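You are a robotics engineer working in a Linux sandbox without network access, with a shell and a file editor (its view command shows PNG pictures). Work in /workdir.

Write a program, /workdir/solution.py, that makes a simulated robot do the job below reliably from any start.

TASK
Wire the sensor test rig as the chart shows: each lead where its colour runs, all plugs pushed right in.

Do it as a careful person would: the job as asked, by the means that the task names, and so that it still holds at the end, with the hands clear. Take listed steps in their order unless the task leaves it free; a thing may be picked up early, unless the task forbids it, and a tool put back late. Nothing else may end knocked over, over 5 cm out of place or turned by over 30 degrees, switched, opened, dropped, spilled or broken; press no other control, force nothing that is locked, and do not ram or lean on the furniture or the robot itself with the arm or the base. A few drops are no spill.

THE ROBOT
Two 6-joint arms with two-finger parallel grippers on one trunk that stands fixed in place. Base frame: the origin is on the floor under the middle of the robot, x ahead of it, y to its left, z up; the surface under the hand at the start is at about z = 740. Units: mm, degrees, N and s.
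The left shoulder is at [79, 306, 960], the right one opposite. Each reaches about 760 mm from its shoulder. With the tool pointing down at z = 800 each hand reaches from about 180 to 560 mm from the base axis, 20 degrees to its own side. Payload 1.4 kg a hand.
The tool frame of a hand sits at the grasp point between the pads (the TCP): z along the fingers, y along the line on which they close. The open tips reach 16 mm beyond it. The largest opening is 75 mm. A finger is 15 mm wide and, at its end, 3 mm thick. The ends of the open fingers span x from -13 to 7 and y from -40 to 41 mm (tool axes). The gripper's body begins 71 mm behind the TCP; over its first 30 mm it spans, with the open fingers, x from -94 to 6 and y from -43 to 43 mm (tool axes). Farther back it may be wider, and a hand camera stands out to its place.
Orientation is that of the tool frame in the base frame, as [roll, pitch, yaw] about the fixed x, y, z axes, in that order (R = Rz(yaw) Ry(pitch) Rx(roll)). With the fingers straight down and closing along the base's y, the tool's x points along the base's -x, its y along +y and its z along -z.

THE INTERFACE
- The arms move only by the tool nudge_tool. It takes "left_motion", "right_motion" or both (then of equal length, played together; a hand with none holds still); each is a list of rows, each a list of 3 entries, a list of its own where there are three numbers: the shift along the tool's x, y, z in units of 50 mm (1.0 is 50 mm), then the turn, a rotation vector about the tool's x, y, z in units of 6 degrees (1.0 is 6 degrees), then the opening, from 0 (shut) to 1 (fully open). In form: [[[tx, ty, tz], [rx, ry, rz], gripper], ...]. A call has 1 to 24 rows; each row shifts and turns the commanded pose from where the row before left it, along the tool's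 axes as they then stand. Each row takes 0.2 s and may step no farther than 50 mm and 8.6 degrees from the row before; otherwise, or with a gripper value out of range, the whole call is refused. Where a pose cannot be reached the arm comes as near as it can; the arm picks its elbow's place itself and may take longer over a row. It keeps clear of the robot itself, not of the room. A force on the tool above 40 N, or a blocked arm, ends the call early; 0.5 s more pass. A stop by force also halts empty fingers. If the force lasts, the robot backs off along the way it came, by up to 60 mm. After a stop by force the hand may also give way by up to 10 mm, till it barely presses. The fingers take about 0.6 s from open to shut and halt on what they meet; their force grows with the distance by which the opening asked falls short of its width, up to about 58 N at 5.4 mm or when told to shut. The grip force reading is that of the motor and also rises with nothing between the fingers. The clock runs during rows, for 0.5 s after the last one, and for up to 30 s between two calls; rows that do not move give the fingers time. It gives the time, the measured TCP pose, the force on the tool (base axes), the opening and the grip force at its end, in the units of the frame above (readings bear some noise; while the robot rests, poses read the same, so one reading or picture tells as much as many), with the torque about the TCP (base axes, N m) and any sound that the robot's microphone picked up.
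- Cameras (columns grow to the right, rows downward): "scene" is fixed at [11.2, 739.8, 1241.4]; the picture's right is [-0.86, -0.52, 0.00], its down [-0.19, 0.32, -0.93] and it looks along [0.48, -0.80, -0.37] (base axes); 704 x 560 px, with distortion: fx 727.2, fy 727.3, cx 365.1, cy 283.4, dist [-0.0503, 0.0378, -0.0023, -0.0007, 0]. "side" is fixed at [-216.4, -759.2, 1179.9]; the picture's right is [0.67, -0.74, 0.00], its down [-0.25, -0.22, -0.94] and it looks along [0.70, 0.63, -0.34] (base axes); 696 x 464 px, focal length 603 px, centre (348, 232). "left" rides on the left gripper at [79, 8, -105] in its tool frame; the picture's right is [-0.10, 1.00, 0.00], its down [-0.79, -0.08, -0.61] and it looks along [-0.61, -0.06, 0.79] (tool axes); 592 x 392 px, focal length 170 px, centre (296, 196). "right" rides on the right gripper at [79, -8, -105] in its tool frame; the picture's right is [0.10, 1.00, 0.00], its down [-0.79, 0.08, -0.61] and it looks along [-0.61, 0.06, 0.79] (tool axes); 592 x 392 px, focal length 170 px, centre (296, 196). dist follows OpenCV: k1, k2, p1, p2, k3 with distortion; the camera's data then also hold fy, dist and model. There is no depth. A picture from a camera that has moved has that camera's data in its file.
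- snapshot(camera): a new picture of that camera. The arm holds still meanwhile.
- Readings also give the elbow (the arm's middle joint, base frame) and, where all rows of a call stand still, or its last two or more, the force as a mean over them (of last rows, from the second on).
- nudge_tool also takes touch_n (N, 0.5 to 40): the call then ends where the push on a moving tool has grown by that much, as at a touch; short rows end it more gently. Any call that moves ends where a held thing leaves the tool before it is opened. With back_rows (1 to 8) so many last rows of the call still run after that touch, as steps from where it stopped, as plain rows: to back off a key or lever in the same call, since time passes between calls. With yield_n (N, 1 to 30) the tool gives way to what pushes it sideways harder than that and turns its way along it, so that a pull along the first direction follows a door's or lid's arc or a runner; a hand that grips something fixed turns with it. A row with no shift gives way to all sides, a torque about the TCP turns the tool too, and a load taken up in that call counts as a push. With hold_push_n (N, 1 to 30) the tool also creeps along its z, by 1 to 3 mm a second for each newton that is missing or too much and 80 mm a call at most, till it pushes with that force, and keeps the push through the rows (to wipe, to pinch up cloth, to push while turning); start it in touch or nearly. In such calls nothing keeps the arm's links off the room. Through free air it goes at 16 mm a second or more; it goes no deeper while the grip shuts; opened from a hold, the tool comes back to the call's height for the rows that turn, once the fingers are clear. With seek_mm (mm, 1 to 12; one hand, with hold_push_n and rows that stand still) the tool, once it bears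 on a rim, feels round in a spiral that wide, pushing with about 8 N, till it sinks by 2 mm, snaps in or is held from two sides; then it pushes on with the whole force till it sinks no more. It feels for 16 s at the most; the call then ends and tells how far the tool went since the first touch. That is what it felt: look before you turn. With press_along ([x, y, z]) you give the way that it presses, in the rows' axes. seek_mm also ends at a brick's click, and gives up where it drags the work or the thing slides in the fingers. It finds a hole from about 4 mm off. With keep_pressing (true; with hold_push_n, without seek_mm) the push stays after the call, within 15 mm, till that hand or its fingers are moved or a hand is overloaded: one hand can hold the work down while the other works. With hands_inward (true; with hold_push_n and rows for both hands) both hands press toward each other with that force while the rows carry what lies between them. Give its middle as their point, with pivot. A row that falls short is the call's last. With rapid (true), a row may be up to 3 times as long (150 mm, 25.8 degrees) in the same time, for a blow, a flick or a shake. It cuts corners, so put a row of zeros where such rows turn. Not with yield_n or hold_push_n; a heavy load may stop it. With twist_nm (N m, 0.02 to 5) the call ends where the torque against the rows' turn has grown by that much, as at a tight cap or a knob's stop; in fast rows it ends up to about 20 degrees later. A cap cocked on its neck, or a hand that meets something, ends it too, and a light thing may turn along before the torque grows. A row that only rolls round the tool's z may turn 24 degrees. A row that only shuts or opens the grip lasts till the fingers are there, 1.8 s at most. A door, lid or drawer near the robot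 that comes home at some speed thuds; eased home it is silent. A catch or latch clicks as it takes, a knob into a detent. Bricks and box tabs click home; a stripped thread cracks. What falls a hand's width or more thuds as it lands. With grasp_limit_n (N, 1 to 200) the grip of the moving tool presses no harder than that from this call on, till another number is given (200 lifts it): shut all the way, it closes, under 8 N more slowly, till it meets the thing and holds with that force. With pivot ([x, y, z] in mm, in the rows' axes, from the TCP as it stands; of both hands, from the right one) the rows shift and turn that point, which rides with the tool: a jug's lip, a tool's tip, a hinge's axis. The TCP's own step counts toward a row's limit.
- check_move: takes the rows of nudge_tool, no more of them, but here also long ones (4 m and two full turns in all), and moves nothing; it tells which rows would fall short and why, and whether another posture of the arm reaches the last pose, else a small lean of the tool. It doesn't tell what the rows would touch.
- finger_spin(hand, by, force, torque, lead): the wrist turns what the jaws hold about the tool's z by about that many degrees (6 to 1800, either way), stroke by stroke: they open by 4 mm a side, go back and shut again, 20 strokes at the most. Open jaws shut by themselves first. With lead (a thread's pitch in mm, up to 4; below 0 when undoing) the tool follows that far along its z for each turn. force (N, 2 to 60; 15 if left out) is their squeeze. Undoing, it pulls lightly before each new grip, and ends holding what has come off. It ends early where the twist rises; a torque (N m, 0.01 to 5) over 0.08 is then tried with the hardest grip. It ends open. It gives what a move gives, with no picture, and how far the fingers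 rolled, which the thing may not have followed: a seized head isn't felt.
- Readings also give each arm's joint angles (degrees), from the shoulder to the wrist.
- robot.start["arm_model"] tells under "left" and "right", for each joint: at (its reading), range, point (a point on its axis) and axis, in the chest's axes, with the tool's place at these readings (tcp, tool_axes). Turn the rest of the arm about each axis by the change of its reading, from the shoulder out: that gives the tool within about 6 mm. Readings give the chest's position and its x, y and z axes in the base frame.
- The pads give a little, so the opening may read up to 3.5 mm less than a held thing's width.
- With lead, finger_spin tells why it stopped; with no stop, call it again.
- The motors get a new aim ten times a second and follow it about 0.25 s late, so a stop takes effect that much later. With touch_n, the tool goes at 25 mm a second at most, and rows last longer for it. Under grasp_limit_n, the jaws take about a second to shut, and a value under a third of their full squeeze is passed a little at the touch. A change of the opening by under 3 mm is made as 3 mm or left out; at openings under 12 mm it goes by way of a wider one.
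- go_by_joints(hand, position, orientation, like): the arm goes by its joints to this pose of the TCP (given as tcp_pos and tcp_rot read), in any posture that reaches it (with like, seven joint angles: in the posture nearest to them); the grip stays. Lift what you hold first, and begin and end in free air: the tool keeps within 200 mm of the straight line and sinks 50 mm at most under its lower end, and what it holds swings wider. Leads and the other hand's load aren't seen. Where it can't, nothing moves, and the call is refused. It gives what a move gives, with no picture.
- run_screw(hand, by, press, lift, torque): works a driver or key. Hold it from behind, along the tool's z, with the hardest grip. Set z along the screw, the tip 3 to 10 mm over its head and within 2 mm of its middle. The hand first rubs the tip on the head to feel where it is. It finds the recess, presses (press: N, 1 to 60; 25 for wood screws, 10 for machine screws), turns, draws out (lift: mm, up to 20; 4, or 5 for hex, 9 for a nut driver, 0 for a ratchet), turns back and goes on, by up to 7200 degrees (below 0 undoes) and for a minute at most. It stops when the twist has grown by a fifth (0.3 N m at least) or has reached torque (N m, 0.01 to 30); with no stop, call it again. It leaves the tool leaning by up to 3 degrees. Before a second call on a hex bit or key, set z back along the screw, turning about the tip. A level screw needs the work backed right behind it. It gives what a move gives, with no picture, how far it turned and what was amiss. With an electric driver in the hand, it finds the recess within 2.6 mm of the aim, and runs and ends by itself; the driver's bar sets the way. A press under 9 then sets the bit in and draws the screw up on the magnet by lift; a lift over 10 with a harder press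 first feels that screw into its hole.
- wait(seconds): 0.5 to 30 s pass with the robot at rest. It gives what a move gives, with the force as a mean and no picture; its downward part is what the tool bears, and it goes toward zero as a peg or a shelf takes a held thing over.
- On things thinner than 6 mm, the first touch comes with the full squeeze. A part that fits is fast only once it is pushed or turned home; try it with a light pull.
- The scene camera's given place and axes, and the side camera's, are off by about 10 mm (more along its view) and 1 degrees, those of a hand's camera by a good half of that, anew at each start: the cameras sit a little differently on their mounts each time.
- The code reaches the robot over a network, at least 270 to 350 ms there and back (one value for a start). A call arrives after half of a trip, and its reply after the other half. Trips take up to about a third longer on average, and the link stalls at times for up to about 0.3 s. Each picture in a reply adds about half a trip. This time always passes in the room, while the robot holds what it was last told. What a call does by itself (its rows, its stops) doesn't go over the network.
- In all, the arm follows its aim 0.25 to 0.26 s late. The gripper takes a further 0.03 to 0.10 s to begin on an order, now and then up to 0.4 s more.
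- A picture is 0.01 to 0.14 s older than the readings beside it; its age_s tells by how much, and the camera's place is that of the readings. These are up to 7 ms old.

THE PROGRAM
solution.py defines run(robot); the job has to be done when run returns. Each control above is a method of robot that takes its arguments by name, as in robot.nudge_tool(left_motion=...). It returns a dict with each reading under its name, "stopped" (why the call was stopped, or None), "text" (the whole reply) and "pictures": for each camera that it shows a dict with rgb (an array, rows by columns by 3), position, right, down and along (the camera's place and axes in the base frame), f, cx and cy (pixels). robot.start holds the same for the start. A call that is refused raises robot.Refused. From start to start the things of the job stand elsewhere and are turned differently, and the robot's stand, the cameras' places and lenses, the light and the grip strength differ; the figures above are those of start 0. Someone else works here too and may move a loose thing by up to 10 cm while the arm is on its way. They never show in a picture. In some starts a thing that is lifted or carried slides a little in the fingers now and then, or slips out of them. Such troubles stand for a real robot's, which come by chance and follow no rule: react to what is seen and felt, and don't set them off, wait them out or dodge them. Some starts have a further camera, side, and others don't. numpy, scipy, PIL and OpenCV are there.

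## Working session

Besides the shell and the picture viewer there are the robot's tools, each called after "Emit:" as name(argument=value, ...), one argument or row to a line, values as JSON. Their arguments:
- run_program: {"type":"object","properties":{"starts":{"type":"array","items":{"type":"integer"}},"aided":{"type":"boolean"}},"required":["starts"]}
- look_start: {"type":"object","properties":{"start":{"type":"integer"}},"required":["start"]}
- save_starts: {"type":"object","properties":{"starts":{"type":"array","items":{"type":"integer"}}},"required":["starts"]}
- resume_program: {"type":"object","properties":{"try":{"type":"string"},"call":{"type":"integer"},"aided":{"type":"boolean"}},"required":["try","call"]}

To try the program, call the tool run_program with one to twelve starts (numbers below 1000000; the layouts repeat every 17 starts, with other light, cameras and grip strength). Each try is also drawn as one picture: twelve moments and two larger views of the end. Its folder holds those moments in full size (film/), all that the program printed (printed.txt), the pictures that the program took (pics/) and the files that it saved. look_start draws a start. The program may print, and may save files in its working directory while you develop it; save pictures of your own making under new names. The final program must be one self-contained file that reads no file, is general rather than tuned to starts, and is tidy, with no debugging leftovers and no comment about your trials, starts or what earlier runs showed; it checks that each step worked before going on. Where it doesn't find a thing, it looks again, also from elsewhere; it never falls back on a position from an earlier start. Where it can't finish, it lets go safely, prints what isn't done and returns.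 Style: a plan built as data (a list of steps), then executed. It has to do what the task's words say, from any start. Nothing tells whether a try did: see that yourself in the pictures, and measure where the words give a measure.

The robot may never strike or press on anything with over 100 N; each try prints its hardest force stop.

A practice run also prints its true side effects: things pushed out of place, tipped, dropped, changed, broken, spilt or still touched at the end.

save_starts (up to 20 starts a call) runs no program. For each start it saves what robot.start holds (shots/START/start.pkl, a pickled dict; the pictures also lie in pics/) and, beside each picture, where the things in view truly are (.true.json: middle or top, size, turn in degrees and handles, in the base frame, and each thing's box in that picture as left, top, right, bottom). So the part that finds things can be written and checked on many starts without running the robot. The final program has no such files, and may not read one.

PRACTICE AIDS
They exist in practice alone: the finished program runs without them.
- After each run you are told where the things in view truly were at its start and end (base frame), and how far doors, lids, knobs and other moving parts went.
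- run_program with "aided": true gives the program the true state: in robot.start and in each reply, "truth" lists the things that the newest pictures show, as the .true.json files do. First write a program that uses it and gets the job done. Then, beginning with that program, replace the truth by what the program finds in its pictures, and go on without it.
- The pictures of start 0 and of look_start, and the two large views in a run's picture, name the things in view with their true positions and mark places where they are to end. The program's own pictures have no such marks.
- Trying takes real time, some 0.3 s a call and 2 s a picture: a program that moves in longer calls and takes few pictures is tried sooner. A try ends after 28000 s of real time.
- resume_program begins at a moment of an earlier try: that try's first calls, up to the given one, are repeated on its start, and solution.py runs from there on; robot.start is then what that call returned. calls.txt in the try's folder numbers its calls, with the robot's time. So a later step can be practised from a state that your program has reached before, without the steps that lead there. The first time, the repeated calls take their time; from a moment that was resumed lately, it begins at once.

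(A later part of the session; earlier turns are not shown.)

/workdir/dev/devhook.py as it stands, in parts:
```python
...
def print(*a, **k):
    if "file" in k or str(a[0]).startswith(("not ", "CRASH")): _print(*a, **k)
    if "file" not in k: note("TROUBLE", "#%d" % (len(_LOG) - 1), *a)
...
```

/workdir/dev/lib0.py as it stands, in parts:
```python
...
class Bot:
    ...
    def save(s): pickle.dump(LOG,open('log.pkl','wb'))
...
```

Emit:
run_program(
  starts=[10218,20457,40998,51029,69716,85056,119024,153043,204132,340187,510223,697020],
)

```text
start 10218: the program ran to its end; ended at 378 s after 199 calls; force stops 0; side effects: none; picture: runs/020_start10218/film.png
truly, at the start (base frame, mm): red test lead middle [330.0, 179.0, 754.0]; red test plug middle [475.0, 200.0, 757.0], turned 91.0 degrees; red test plug middle [475.0, 160.0, 757.0], turned 91.0 degrees; black test lead middle [331.0, 98.0, 754.0]; black test plug middle [476.0, 120.0, 757.0], turned 91.0 degrees; black test plug middle [476.0, 80.0, 757.0], turned 91.0 degrees; yellow test lead middle [339.0, -452.0, 754.0]; yellow test plug middle [483.0, -430.0, 757.0], turned 91.0 degrees; yellow test plug middle [484.0, -470.0, 757.0], turned 91.0 degrees; blue test lead middle [340.0, -532.0, 754.0]; blue test plug middle [485.0, -510.0, 757.0], turned 91.0 degrees; blue test plug middle [485.0, -550.0, 757.0], turned 91.0 degrees; current meter middle [462.0, -175.0, 793.0], turned -89.0 degrees; sensor cradle middle [464.0, -320.0, 800.0], turned -89.0 degrees; grey parts board middle [367.0, -176.0, 768.0], turned -89.0 degrees; bench supply middle [460.0, -30.0, 793.0], turned -89.0 degrees
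truly, at the end (base frame, mm): red test lead middle [266.0, -99.0, 764.0]; red test plug middle [401.0, -156.0, 783.0], turned 91.0 degrees; red test plug middle [400.0, -71.0, 783.0], turned 91.0 degrees; black test lead middle [301.0, -177.0, 763.0]; black test plug middle [404.0, -320.0, 783.0], turned 90.0 degrees; black test plug middle [400.0, -31.0, 783.0], turned 91.0 degrees; yellow test lead middle [268.0, -253.0, 762.0]; yellow test plug middle [403.0, -280.0, 783.0], turned 90.0 degrees; yellow test plug middle [402.0, -196.0, 783.0], turned 91.0 degrees; blue test lead middle [318.0, -177.0, 772.0]; blue test plug middle [404.0, -360.0, 783.0], turned 90.0 degrees; blue test plug middle [399.0, 9.0, 783.0], turned 91.0 degrees; sensor cradle middle [466.0, -320.0, 800.0], turned -89.0 degrees; grey parts board middle [368.0, -176.0, 768.0], turned -89.0 degrees; current meter middle [464.0, -175.0, 793.0], turned -89.0 degrees

start 20457: the program ran to its end; ended at 361 s after 196 calls; force stops 0; side effects: none; picture: runs/020_start20457/film.png
truly, at the start (base frame, mm): red test lead middle [328.0, 202.0, 754.0]; red test plug middle [472.0, 223.0, 757.0], turned 90.0 degrees; red test plug middle [473.0, 182.0, 757.0], turned 90.0 degrees; black test lead middle [328.0, 122.0, 754.0]; black test plug middle [473.0, 143.0, 757.0], turned 90.0 degrees; black test plug middle [473.0, 102.0, 757.0], turned 90.0 degrees; yellow test lead middle [332.0, -429.0, 754.0]; yellow test plug middle [477.0, -407.0, 757.0], turned 90.0 degrees; yellow test plug middle [477.0, -448.0, 757.0], turned 90.0 degrees; blue test lead middle [332.0, -509.0, 754.0]; blue test plug middle [477.0, -487.0, 757.0], turned 90.0 degrees; blue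 test plug middle [478.0, -528.0, 757.0], turned 90.0 degrees; sensor cradle middle [459.0, -298.0, 800.0], turned -90.0 degrees
truly, at the end (base frame, mm): red test lead middle [263.0, -73.0, 765.0]; red test plug middle [397.0, -133.0, 783.0], turned 90.0 degrees; red test plug middle [396.0, -48.0, 783.0], turned 90.0 degrees; black test lead middle [297.0, -154.0, 763.0]; black test plug middle [398.0, -297.0, 783.0], turned 89.0 degrees; black test plug middle [396.0, -8.0, 783.0], turned 91.0 degrees; yellow test lead middle [263.0, -231.0, 762.0]; yellow test plug middle [398.0, -258.0, 783.0], turned 90.0 degrees; yellow test plug middle [397.0, -173.0, 783.0], turned 91.0 degrees; blue test lead middle [312.0, -153.0, 773.0]; blue test plug middle [398.0, -337.0, 783.0], turned 89.0 degrees; blue test plug middle [396.0, 32.0, 783.0], turned 91.0 degrees; sensor cradle middle [460.0, -297.0, 800.0], turned -90.0 degrees; grey parts board middle [364.0, -153.0, 768.0], turned -90.0 degrees; current meter middle [460.0, -153.0, 793.0], turned -90.0 degrees

start 40998: the program ran to its end; ended at 405 s after 210 calls; force stops 0; side effects: none; picture: runs/020_start40998/film.png
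truly, at the start (base frame, mm): red test lead middle [336.0, 310.0, 754.0]; red test plug middle [481.0, 328.0, 757.0], turned 89.0 degrees; red test plug middle [481.0, 288.0, 757.0], turned 89.0 degrees; black test lead middle [335.0, 230.0, 754.0]; black test plug middle [480.0, 248.0, 757.0], turned 89.0 degrees; black test plug middle [480.0, 208.0, 757.0], turned 89.0 degrees; yellow test lead middle [330.0, -321.0, 754.0]; yellow test plug middle [475.0, -302.0, 757.0], turned 89.0 degrees; yellow test plug middle [475.0, -342.0, 757.0], turned 89.0 degrees; blue test lead middle [329.0, -401.0, 754.0]; blue test plug middle [475.0, -382.0, 757.0], turned 89.0 degrees; blue test plug middle [474.0, -422.0, 757.0], turned 89.0 degrees; sensor cradle middle [459.0, -192.0, 800.0], turned -91.0 degrees; current meter middle [460.0, -47.0, 793.0], turned -91.0 degrees; grey parts board middle [365.0, -46.0, 768.0], turned -91.0 degrees; bench supply middle [462.0, 98.0, 793.0], turned -91.0 degrees
truly, at the end (base frame, mm): red test lead middle [267.0, 38.0, 765.0]; red test plug middle [400.0, -26.0, 783.0], turned 90.0 degrees; red test plug middle [401.0, 58.0, 783.0], turned 90.0 degrees; black test lead middle [299.0, -45.0, 763.0]; black test plug middle [398.0, -190.0, 783.0], turned 89.0 degrees; black test plug middle [401.0, 98.0, 783.0], turned 90.0 degrees; yellow test lead middle [263.0, -117.0, 763.0]; yellow test plug middle [399.0, -151.0, 783.0], turned 89.0 degrees; yellow test plug middle [400.0, -66.0, 783.0], turned 90.0 degrees; blue test lead middle [320.0, -45.0, 773.0]; blue test plug middle [398.0, -230.0, 783.0], turned 88.0 degrees; blue test plug middle [401.0, 138.0, 783.0], turned 90.0 degrees; sensor cradle middle [461.0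, -191.0, 800.0], turned -91.0 degrees; bench supply middle [464.0, 98.0, 793.0], turned -90.0 degrees; grey parts board middle [367.0, -46.0, 768.0], turned -91.0 degrees; current meter middle [462.0, -47.0, 793.0], turned -91.0 degrees

start 51029: the program ran to its end; ended at 369 s after 198 calls; force stops 0; side effects: none; picture: runs/020_start51029/film.png
truly, at the start (base frame, mm): red test lead middle [327.0, 353.0, 754.0]; red test plug middle [472.0, 374.0, 757.0], turned 90.0 degrees; red test plug middle [473.0, 334.0, 757.0], turned 90.0 degrees; black test lead middle [328.0, 273.0, 754.0]; black test plug middle [473.0, 294.0, 757.0], turned 90.0 degrees; black test plug middle [473.0, 254.0, 757.0], turned 90.0 degrees; yellow test lead middle [332.0, -277.0, 754.0]; yellow test plug middle [477.0, -256.0, 757.0], turned 90.0 degrees; yellow test plug middle [477.0, -296.0, 757.0], turned 90.0 degrees; blue test lead middle [332.0, -357.0, 754.0]; blue test plug middle [477.0, -336.0, 757.0], turned 90.0 degrees; blue test plug middle [477.0, -376.0, 757.0], turned 90.0 degrees; sensor cradle middle [458.0, -147.0, 800.0], turned -90.0 degrees; current meter middle [457.0, -2.0, 793.0], turned -90.0 degrees; grey parts board middle [362.0, -2.0, 768.0], turned -90.0 degrees; bench supply middle [456.0, 143.0, 793.0], turned -90.0 degrees
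truly, at the end (base frame, mm): red test lead middle [263.0, 82.0, 765.0]; red test plug middle [397.0, 18.0, 783.0], turned 90.0 degrees; red test plug middle [396.0, 103.0, 783.0], turned 90.0 degrees; black test lead middle [296.0, -2.0, 763.0]; black test plug middle [398.0, -146.0, 783.0], turned 90.0 degrees; black test plug middle [396.0, 143.0, 783.0], turned 91.0 degrees; yellow test lead middle [260.0, -71.0, 762.0]; yellow test plug middle [397.0, -106.0, 783.0], turned 90.0 degrees; yellow test plug middle [397.0, -22.0, 783.0], turned 91.0 degrees; blue test lead middle [317.0, -2.0, 773.0]; blue test plug middle [398.0, -186.0, 783.0], turned 90.0 degrees; blue test plug middle [395.0, 183.0, 783.0], turned 91.0 degrees; bench supply middle [458.0, 143.0, 793.0], turned -90.0 degrees; sensor cradle middle [460.0, -146.0, 800.0], turned -90.0 degrees

start 69716: the program ran to its end; ended at 409 s after 205 calls; force stops 0; side effects: none; picture: runs/020_start69716/film.png
truly, at the start (base frame, mm): red test lead middle [382.0, 295.0, 754.0]; red test plug middle [527.0, 315.0, 757.0], turned 90.0 degrees; red test plug middle [527.0, 275.0, 757.0], turned 90.0 degrees; black test lead middle [382.0, 215.0, 754.0]; black test plug middle [527.0, 235.0, 757.0], turned 90.0 degrees; black test plug middle [527.0, 195.0, 757.0], turned 90.0 degrees; yellow test lead middle [383.0, -335.0, 754.0]; yellow test plug middle [528.0, -315.0, 757.0], turned 90.0 degrees; yellow test plug middle [528.0, -355.0, 757.0], turned 90.0 degrees; blue test lead middle [382.0, -415.0, 754.0]; blue test plug middle [528.0, -395.0, 757.0], turned 90.0 degrees; blue test plug middle [528.0, -435.0, 757.0], turned 90.0 degrees; sensor cradle middle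 [510.0, -205.0, 800.0], turned -90.0 degrees; grey parts board middle [415.0, -60.0, 768.0], turned -90.0 degrees; current meter middle [510.0, -60.0, 793.0], turned -90.0 degrees; bench supply middle [510.0, 85.0, 793.0], turned -90.0 degrees
truly, at the end (base frame, mm): red test lead middle [316.0, 23.0, 765.0]; red test plug middle [450.0, -40.0, 783.0], turned 90.0 degrees; red test plug middle [449.0, 45.0, 783.0], turned 90.0 degrees; black test lead middle [349.0, -60.0, 763.0]; black test plug middle [449.0, -204.0, 783.0], turned 89.0 degrees; black test plug middle [449.0, 85.0, 783.0], turned 91.0 degrees; yellow test lead middle [313.0, -131.0, 762.0]; yellow test plug middle [450.0, -165.0, 783.0], turned 90.0 degrees; yellow test plug middle [450.0, -80.0, 783.0], turned 90.0 degrees; blue test lead middle [370.0, -60.0, 773.0]; blue test plug middle [449.0, -244.0, 783.0], turned 89.0 degrees; blue test plug middle [449.0, 125.0, 783.0], turned 90.0 degrees; sensor cradle middle [512.0, -205.0, 800.0], turned -90.0 degrees; bench supply middle [512.0, 85.0, 793.0], turned -90.0 degrees

start 85056: the program ran to its end; ended at 371 s after 193 calls; force stops 0; side effects: none; picture: runs/020_start85056/film.png
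truly, at the start (base frame, mm): red test lead middle [275.0, 331.0, 754.0]; red test plug middle [420.0, 353.0, 757.0], turned 91.0 degrees; red test plug middle [421.0, 313.0, 757.0], turned 91.0 degrees; black test lead middle [277.0, 251.0, 754.0]; black test plug middle [421.0, 273.0, 757.0], turned 91.0 degrees; black test plug middle [422.0, 233.0, 757.0], turned 91.0 degrees; yellow test lead middle [286.0, -299.0, 754.0]; yellow test plug middle [431.0, -277.0, 757.0], turned 91.0 degrees; yellow test plug middle [432.0, -317.0, 757.0], turned 91.0 degrees; blue test lead middle [288.0, -379.0, 754.0]; blue test plug middle [432.0, -357.0, 757.0], turned 91.0 degrees; blue test plug middle [433.0, -397.0, 757.0], turned 91.0 degrees; bench supply middle [407.0, 123.0, 793.0], turned -89.0 degrees; current meter middle [409.0, -22.0, 793.0], turned -89.0 degrees; sensor cradle middle [412.0, -167.0, 800.0], turned -89.0 degrees; grey parts board middle [314.0, -24.0, 768.0], turned -89.0 degrees
truly, at the end (base frame, mm): red test lead middle [213.0, 57.0, 765.0]; red test plug middle [348.0, -3.0, 783.0], turned 91.0 degrees; red test plug middle [347.0, 82.0, 783.0], turned 91.0 degrees; black test lead middle [247.0, -25.0, 763.0]; black test plug middle [351.0, -167.0, 783.0], turned 90.0 degrees; black test plug middle [345.0, 121.0, 783.0], turned 92.0 degrees; yellow test lead middle [213.0, -96.0, 762.0]; yellow test plug middle [350.0, -128.0, 783.0], turned 91.0 degrees; yellow test plug middle [349.0, -43.0, 783.0], turned 91.0 degrees; blue test lead middle [267.0, -24.0, 773.0]; blue test plug middle [351.0, -207.0, 783.0], turned 90.0 degrees; blue test plug middle [345.0, 161.0, 783.0], turned 92.0 degrees; sensor cradle middle [413.0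, -167.0, 800.0], turned -89.0 degrees; bench supply middle [408.0, 123.0, 793.0], turned -89.0 degrees

start 119024: the program ran to its end; ended at 374 s after 196 calls; force stops 0; side effects: none; picture: runs/020_start119024/film.png
truly, at the start (base frame, mm): red test lead middle [283.0, 195.0, 754.0]; red test plug middle [427.0, 215.0, 757.0], turned 90.0 degrees; red test plug middle [427.0, 175.0, 757.0], turned 90.0 degrees; black test lead middle [283.0, 115.0, 754.0]; black test plug middle [427.0, 135.0, 757.0], turned 90.0 degrees; black test plug middle [427.0, 95.0, 757.0], turned 90.0 degrees; yellow test lead middle [282.0, -435.0, 754.0]; yellow test plug middle [427.0, -415.0, 757.0], turned 90.0 degrees; yellow test plug middle [427.0, -455.0, 757.0], turned 90.0 degrees; blue test lead middle [282.0, -515.0, 754.0]; blue test plug middle [427.0, -495.0, 757.0], turned 90.0 degrees; blue test plug middle [427.0, -535.0, 757.0], turned 90.0 degrees; sensor cradle middle [410.0, -305.0, 800.0], turned -90.0 degrees; current meter middle [410.0, -160.0, 793.0], turned -90.0 degrees; grey parts board middle [315.0, -160.0, 768.0], turned -90.0 degrees; bench supply middle [410.0, -15.0, 793.0], turned -90.0 degrees
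truly, at the end (base frame, mm): red test lead middle [215.0, -80.0, 765.0]; red test plug middle [349.0, -140.0, 783.0], turned 90.0 degrees; red test plug middle [349.0, -55.0, 783.0], turned 90.0 degrees; black test lead middle [248.0, -160.0, 763.0]; black test plug middle [349.0, -304.0, 783.0], turned 89.0 degrees; black test plug middle [349.0, -15.0, 783.0], turned 91.0 degrees; yellow test lead middle [214.0, -236.0, 762.0]; yellow test plug middle [349.0, -264.0, 783.0], turned 90.0 degrees; yellow test plug middle [349.0, -180.0, 783.0], turned 90.0 degrees; blue test lead middle [264.0, -160.0, 772.0]; blue test plug middle [349.0, -344.0, 783.0], turned 89.0 degrees; blue test plug middle [349.0, 25.0, 783.0], turned 90.0 degrees; sensor cradle middle [412.0, -305.0, 800.0], turned -90.0 degrees; current meter middle [412.0, -160.0, 793.0], turned -90.0 degrees; grey parts board middle [316.0, -160.0, 768.0], turned -90.0 degrees

start 153043: the program ran to its end; ended at 359 s after 198 calls; force stops 0; side effects: none; picture: runs/020_start153043/film.png
truly, at the start (base frame, mm): red test lead middle [283.0, 245.0, 754.0]; red test plug middle [427.0, 265.0, 757.0], turned 90.0 degrees; red test plug middle [427.0, 225.0, 757.0], turned 90.0 degrees; black test lead middle [283.0, 165.0, 754.0]; black test plug middle [427.0, 185.0, 757.0], turned 90.0 degrees; black test plug middle [427.0, 145.0, 757.0], turned 90.0 degrees; yellow test lead middle [282.0, -385.0, 754.0]; yellow test plug middle [427.0, -365.0, 757.0], turned 90.0 degrees; yellow test plug middle [427.0, -405.0, 757.0], turned 90.0 degrees; blue test lead middle [282.0, -465.0, 754.0]; blue test plug middle [427.0, -445.0, 757.0], turned 90.0 degrees; blue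 test plug middle [427.0, -485.0, 757.0], turned 90.0 degrees; sensor cradle middle [410.0, -255.0, 800.0], turned -90.0 degrees; bench supply middle [410.0, 35.0, 793.0], turned -90.0 degrees; current meter middle [410.0, -110.0, 793.0], turned -90.0 degrees; grey parts board middle [315.0, -110.0, 768.0], turned -90.0 degrees
truly, at the end (base frame, mm): red test lead middle [215.0, -28.0, 765.0]; red test plug middle [349.0, -90.0, 783.0], turned 90.0 degrees; red test plug middle [349.0, -5.0, 783.0], turned 90.0 degrees; black test lead middle [248.0, -109.0, 763.0]; black test plug middle [349.0, -254.0, 783.0], turned 89.0 degrees; black test plug middle [349.0, 35.0, 783.0], turned 90.0 degrees; yellow test lead middle [214.0, -185.0, 762.0]; yellow test plug middle [349.0, -214.0, 783.0], turned 90.0 degrees; yellow test plug middle [349.0, -130.0, 783.0], turned 90.0 degrees; blue test lead middle [265.0, -110.0, 773.0]; blue test plug middle [349.0, -294.0, 783.0], turned 89.0 degrees; blue test plug middle [349.0, 75.0, 783.0], turned 91.0 degrees; sensor cradle middle [412.0, -255.0, 800.0], turned -90.0 degrees; current meter middle [412.0, -110.0, 793.0], turned -90.0 degrees; grey parts board middle [316.0, -110.0, 768.0], turned -90.0 degrees

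start 204132: the program ran to its end; ended at 397 s after 212 calls; force stops 0; side effects: none; picture: runs/020_start204132/film.png
truly, at the start (base frame, mm): red test lead middle [280.0, 230.0, 754.0]; red test plug middle [425.0, 251.0, 757.0], turned 90.0 degrees; red test plug middle [425.0, 211.0, 757.0], turned 90.0 degrees; black test lead middle [280.0, 150.0, 754.0]; black test plug middle [425.0, 171.0, 757.0], turned 90.0 degrees; black test plug middle [426.0, 131.0, 757.0], turned 90.0 degrees; yellow test lead middle [285.0, -400.0, 754.0]; yellow test plug middle [429.0, -379.0, 757.0], turned 90.0 degrees; yellow test plug middle [430.0, -419.0, 757.0], turned 90.0 degrees; blue test lead middle [285.0, -480.0, 754.0]; blue test plug middle [430.0, -459.0, 757.0], turned 90.0 degrees; blue test plug middle [430.0, -499.0, 757.0], turned 90.0 degrees; sensor cradle middle [411.0, -269.0, 800.0], turned -90.0 degrees; bench supply middle [409.0, 21.0, 793.0], turned -90.0 degrees; current meter middle [410.0, -124.0, 793.0], turned -90.0 degrees; grey parts board middle [315.0, -125.0, 768.0], turned -90.0 degrees
truly, at the end (base frame, mm): red test lead middle [215.0, -44.0, 765.0]; red test plug middle [349.0, -105.0, 783.0], turned 90.0 degrees; red test plug middle [348.0, -20.0, 783.0], turned 90.0 degrees; black test lead middle [248.0, -125.0, 763.0]; black test plug middle [350.0, -269.0, 783.0], turned 90.0 degrees; black test plug middle [348.0, 20.0, 783.0], turned 91.0 degrees; yellow test lead middle [213.0, -198.0, 762.0]; yellow test plug middle [350.0, -229.0, 783.0], turned 90.0 degrees; yellow test plug middle [349.0, -145.0, 783.0], turned 91.0 degrees; blue test lead middle [264.0, -126.0, 773.0]; blue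 test plug middle [350.0, -309.0, 783.0], turned 89.0 degrees; blue test plug middle [348.0, 60.0, 783.0], turned 91.0 degrees; sensor cradle middle [413.0, -269.0, 800.0], turned -90.0 degrees; current meter middle [412.0, -124.0, 793.0], turned -90.0 degrees; grey parts board middle [316.0, -125.0, 768.0], turned -90.0 degrees

start 340187: the program ran to its end; ended at 360 s after 197 calls; force stops 0; side effects: none; picture: runs/020_start340187/film.png
truly, at the start (base frame, mm): red test lead middle [333.0, 195.0, 754.0]; red test plug middle [477.0, 215.0, 757.0], turned 90.0 degrees; red test plug middle [477.0, 175.0, 757.0], turned 90.0 degrees; black test lead middle [333.0, 115.0, 754.0]; black test plug middle [477.0, 135.0, 757.0], turned 90.0 degrees; black test plug middle [477.0, 95.0, 757.0], turned 90.0 degrees; yellow test lead middle [332.0, -435.0, 754.0]; yellow test plug middle [477.0, -415.0, 757.0], turned 90.0 degrees; yellow test plug middle [477.0, -455.0, 757.0], turned 90.0 degrees; blue test lead middle [332.0, -515.0, 754.0]; blue test plug middle [477.0, -495.0, 757.0], turned 90.0 degrees; blue test plug middle [477.0, -535.0, 757.0], turned 90.0 degrees; bench supply middle [460.0, -15.0, 793.0], turned -90.0 degrees; grey parts board middle [365.0, -160.0, 768.0], turned -90.0 degrees; current meter middle [460.0, -160.0, 793.0], turned -90.0 degrees; sensor cradle middle [460.0, -305.0, 800.0], turned -90.0 degrees
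truly, at the end (base frame, mm): red test lead middle [265.0, -80.0, 765.0]; red test plug middle [399.0, -140.0, 783.0], turned 90.0 degrees; red test plug middle [399.0, -55.0, 783.0], turned 90.0 degrees; black test lead middle [298.0, -160.0, 763.0]; black test plug middle [399.0, -304.0, 783.0], turned 89.0 degrees; black test plug middle [399.0, -15.0, 783.0], turned 91.0 degrees; yellow test lead middle [265.0, -239.0, 762.0]; yellow test plug middle [399.0, -264.0, 783.0], turned 90.0 degrees; yellow test plug middle [399.0, -180.0, 783.0], turned 90.0 degrees; blue test lead middle [314.0, -160.0, 772.0]; blue test plug middle [399.0, -344.0, 783.0], turned 89.0 degrees; blue test plug middle [399.0, 25.0, 783.0], turned 91.0 degrees; sensor cradle middle [462.0, -305.0, 800.0], turned -90.0 degrees; grey parts board middle [366.0, -160.0, 768.0], turned -90.0 degrees; current meter middle [462.0, -160.0, 793.0], turned -90.0 degrees

start 510223: the program ran to its end; ended at 372 s after 196 calls; force stops 0; side effects: none; picture: runs/020_start510223/film.png
truly, at the start (base frame, mm): red test lead middle [332.0, 345.0, 754.0]; red test plug middle [477.0, 365.0, 757.0], turned 90.0 degrees; red test plug middle [477.0, 325.0, 757.0], turned 90.0 degrees; black test lead middle [332.0, 265.0, 754.0]; black test plug middle [477.0, 285.0, 757.0], turned 90.0 degrees; black test plug middle [477.0, 245.0, 757.0], turned 90.0 degrees; yellow test lead middle [333.0, -285.0, 754.0]; yellow test plug middle [478.0, -265.0, 757.0], turned 90.0 degrees; yellow test plug middle [478.0, -305.0, 757.0], turned 90.0 degrees; blue test lead middle [332.0, -365.0, 754.0]; blue test plug middle [478.0, -345.0, 757.0], turned 90.0 degrees; blue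 test plug middle [478.0, -385.0, 757.0], turned 90.0 degrees; sensor cradle middle [460.0, -155.0, 800.0], turned -90.0 degrees; current meter middle [460.0, -10.0, 793.0], turned -90.0 degrees; grey parts board middle [365.0, -10.0, 768.0], turned -90.0 degrees; bench supply middle [460.0, 135.0, 793.0], turned -90.0 degrees
truly, at the end (base frame, mm): red test lead middle [266.0, 72.0, 765.0]; red test plug middle [399.0, 10.0, 783.0], turned 90.0 degrees; red test plug middle [399.0, 95.0, 783.0], turned 90.0 degrees; black test lead middle [298.0, -9.0, 764.0]; black test plug middle [399.0, -154.0, 783.0], turned 89.0 degrees; black test plug middle [399.0, 135.0, 783.0], turned 91.0 degrees; yellow test lead middle [267.0, -39.0, 764.0]; yellow test plug middle [399.0, -114.0, 783.0], turned 89.0 degrees; yellow test plug middle [399.0, -30.0, 783.0], turned 90.0 degrees; blue test lead middle [305.0, -14.0, 770.0]; blue test plug middle [399.0, -194.0, 783.0], turned 89.0 degrees; blue test plug middle [399.0, 175.0, 783.0], turned 91.0 degrees; sensor cradle middle [462.0, -154.0, 800.0], turned -90.0 degrees; bench supply middle [462.0, 135.0, 793.0], turned -90.0 degrees

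start 697020: the program ran to its end; ended at 355 s after 194 calls; force stops 0; side effects: none; picture: runs/020_start697020/film.png
truly, at the start (base frame, mm): red test lead middle [383.0, 395.0, 754.0]; red test plug middle [527.0, 415.0, 757.0], turned 90.0 degrees; red test plug middle [527.0, 375.0, 757.0], turned 90.0 degrees; black test lead middle [383.0, 315.0, 754.0]; black test plug middle [527.0, 335.0, 757.0], turned 90.0 degrees; black test plug middle [527.0, 295.0, 757.0], turned 90.0 degrees; yellow test lead middle [382.0, -235.0, 754.0]; yellow test plug middle [527.0, -215.0, 757.0], turned 90.0 degrees; yellow test plug middle [527.0, -255.0, 757.0], turned 90.0 degrees; blue test lead middle [382.0, -315.0, 754.0]; blue test plug middle [527.0, -295.0, 757.0], turned 90.0 degrees; blue test plug middle [527.0, -335.0, 757.0], turned 90.0 degrees; bench supply middle [510.0, 185.0, 793.0], turned -90.0 degrees; grey parts board middle [415.0, 40.0, 768.0], turned -90.0 degrees; current meter middle [510.0, 40.0, 793.0], turned -90.0 degrees; sensor cradle middle [510.0, -105.0, 800.0], turned -90.0 degrees
truly, at the end (base frame, mm): red test lead middle [317.0, 127.0, 765.0]; red test plug middle [449.0, 60.0, 783.0], turned 90.0 degrees; red test plug middle [449.0, 145.0, 783.0], turned 90.0 degrees; black test lead middle [349.0, 40.0, 763.0]; black test plug middle [449.0, -104.0, 783.0], turned 89.0 degrees; black test plug middle [449.0, 185.0, 783.0], turned 91.0 degrees; yellow test lead middle [313.0, -32.0, 763.0]; yellow test plug middle [449.0, -64.0, 783.0], turned 90.0 degrees; yellow test plug middle [449.0, 20.0, 783.0], turned 90.0 degrees; blue test lead middle [369.0, 40.0, 773.0]; blue test plug middle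 [449.0, -144.0, 783.0], turned 89.0 degrees; blue test plug middle [449.0, 224.0, 783.0], turned 91.0 degrees; bench supply middle [512.0, 185.0, 793.0], turned -90.0 degrees; sensor cradle middle [512.0, -105.0, 800.0], turned -90.0 degrees
```

```bash
cd /workdir; for d in runs/020_*; do echo "$d printed: [$(cat $d/printed.txt | tr '\n' ';' | cut -c1-200)]"; done; ls runs/020_start85056/film | tr '\n' ' '; cmp solution.py runs/020_start85056/solution.py && echo same; grep -nE "open\(|pickle|truth|import " solution.py; grep -niE "#.*(trial|earlier run|start [0-9]|debug|todo)" solution.py
```

```text
runs/020_start10218 printed: []
runs/020_start119024 printed: []
runs/020_start153043 printed: []
runs/020_start204132 printed: []
runs/020_start20457 printed: []
runs/020_start340187 printed: []
runs/020_start40998 printed: []
runs/020_start510223 printed: []
runs/020_start51029 printed: []
runs/020_start697020 printed: []
runs/020_start69716 printed: []
runs/020_start85056 printed: []
00_0s.png 01_25s.png 02_45s.png 03_68s.png 04_86s.png 05_110s.png 06_130s.png 07_169s.png 08_200s.png 09_258s.png 10_305s.png 11_371s.png same
9:import contextlib
10:import copy
11:import itertools
13:import cv2
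14:import numpy as np
15:from scipy.spatial.transform import Rotation
```

View /workdir/runs/020_start85056/film.png

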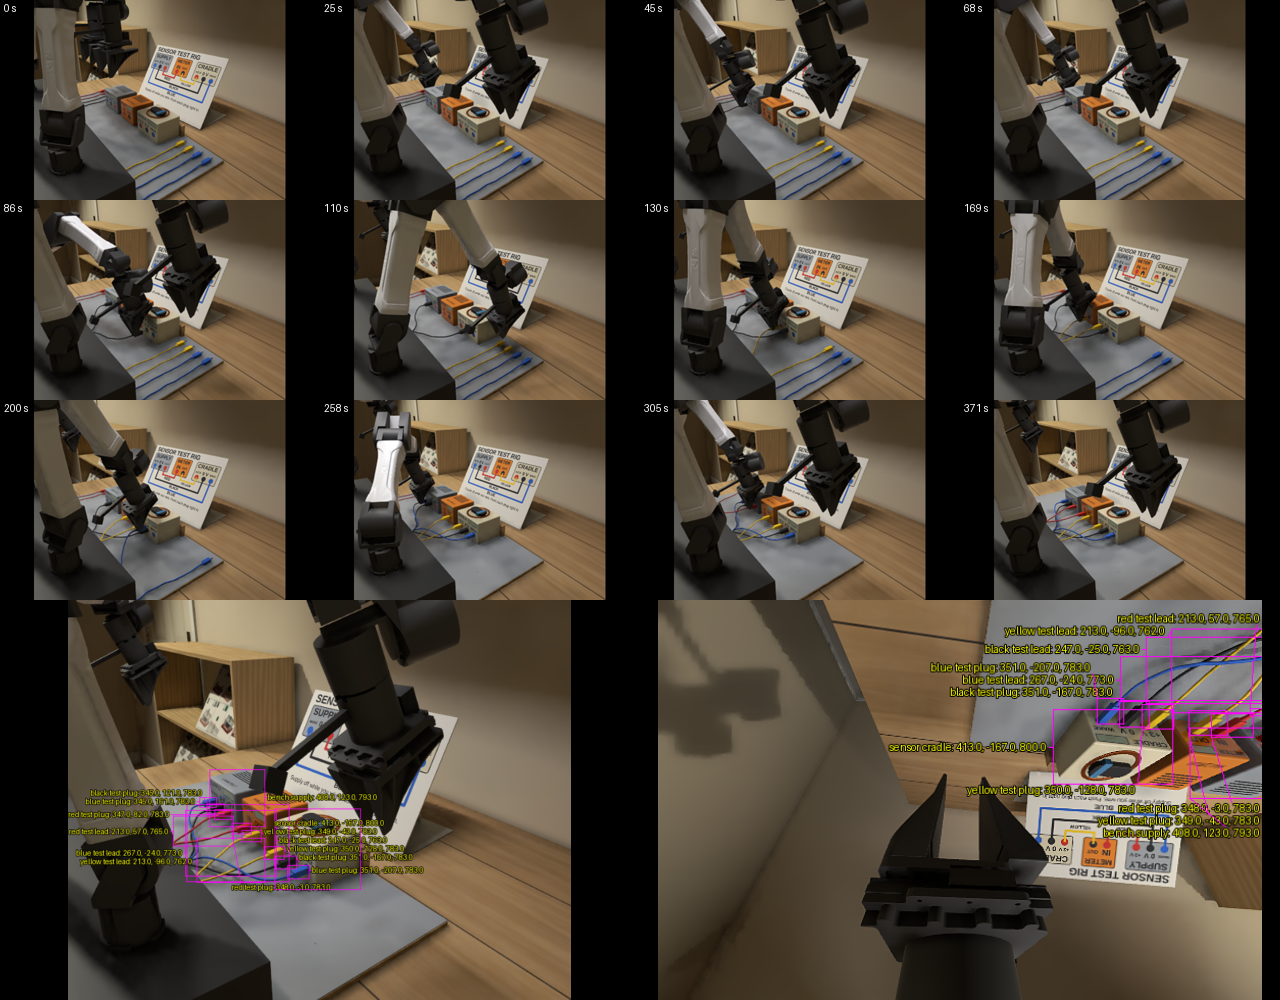

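```bash
cd /workdir; ls runs/020_start510223/pics | tail -6; python3 - <<'E'
from PIL import Image
import glob
P=sorted(glob.glob('runs/020_start510223/pics/*.png'))
a=Image.open('runs/020_start510223/film/00_0s.png').convert('RGB');print(a.size)
h=[p for p in P if 'left' in p or 'right' in p]
o=Image.new('RGB',(1400,1000))
o.paste(a.resize((700,int(700*a.size[1]/a.size[0]))),(0,0))
for k,p in enumerate([h[2],h[-2],h[-1]]): o.paste(Image.open(p).convert('RGB').rotate(180).resize((700,464),Image.LANCZOS),(700*((k+1)%2),530*((k+1)//2)))
o.save('pics_final_check.png')
E
```

```text
225_left.json
225_left.png
227_left.json
227_left.png
232_right.json
232_right.png
(640, 400)
```

View /workdir/pics_final_check.png

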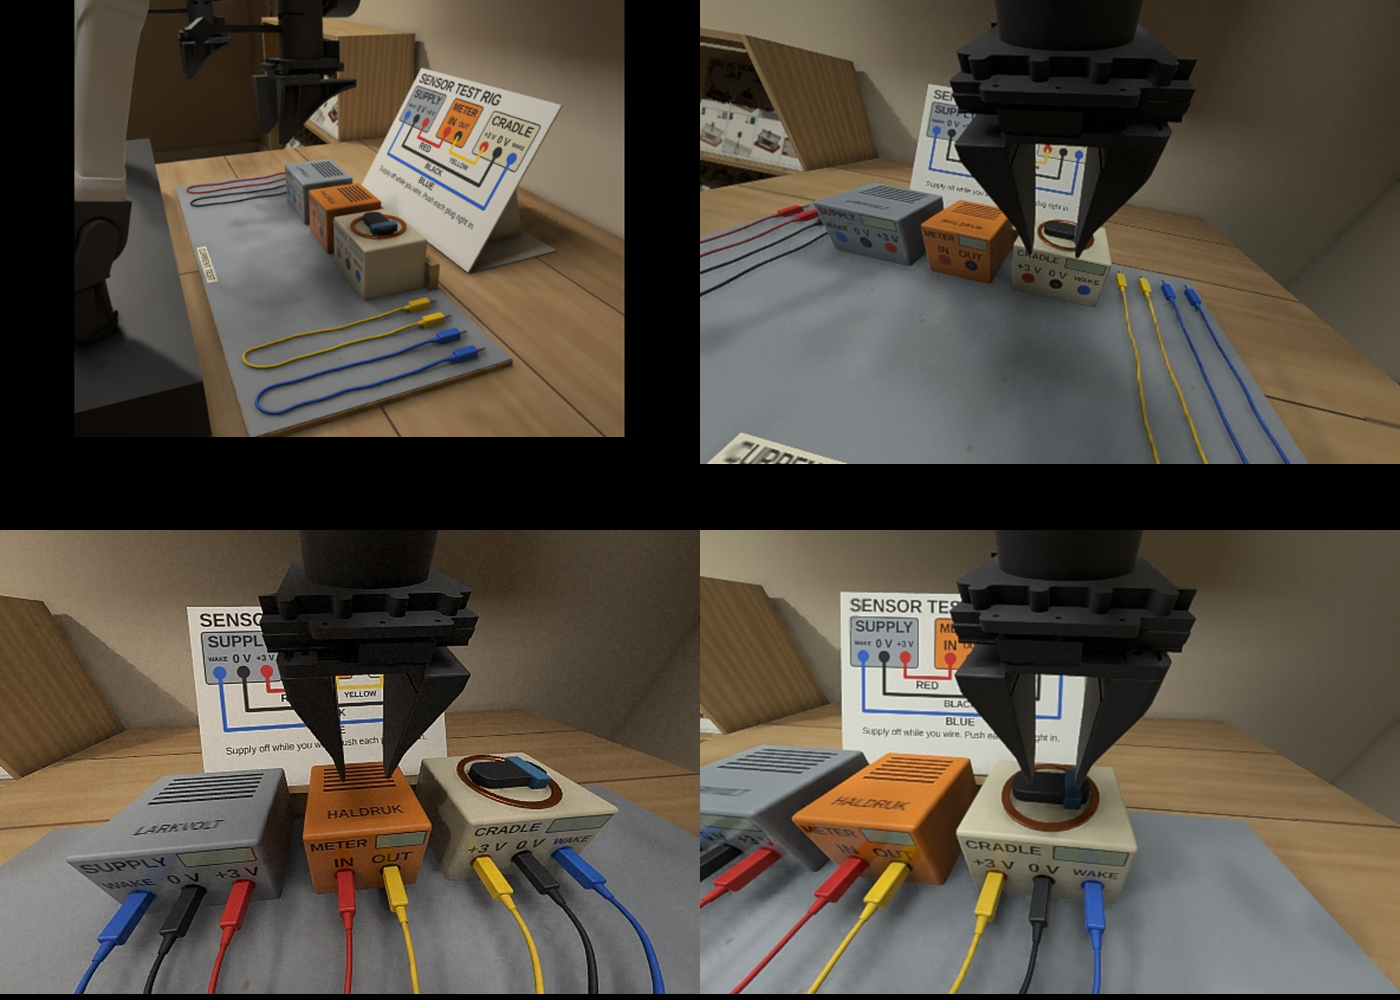

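```bash
cd /workdir; rm -f pics_final_check.png; cmp solution.py runs/020_start697020/solution.py && echo "solution.py is the tested file"; tail -22 solution.py
```

```text
solution.py is the tested file
            if socket not in self.seated:
                print(f"not done: the {colour} plug isn't in {' '.join(socket)}")
            elif not self.seated[socket].checked:
                print(f"not sure that the {colour} plug is right in {' '.join(socket)}")


CONNECT = [("connect", colour, socket) for colour, ends in LEADS.items() for socket in ends]
INSPECT = [("inspect", box) for box in BOXES]
# A step that finds its work done moves nothing, so the second round only mends what the first left open.
PLAN = [("survey",)] + 2 * (CONNECT + INSPECT) + [("park",)]


def run(robot):
    job = Job(robot)
    for name, *arguments in PLAN:
        try:
            getattr(job, name)(*arguments)
        except Trouble as trouble:
            print(f"{name} failed:", trouble)
            if name == "survey":
                break
    job.report()
```

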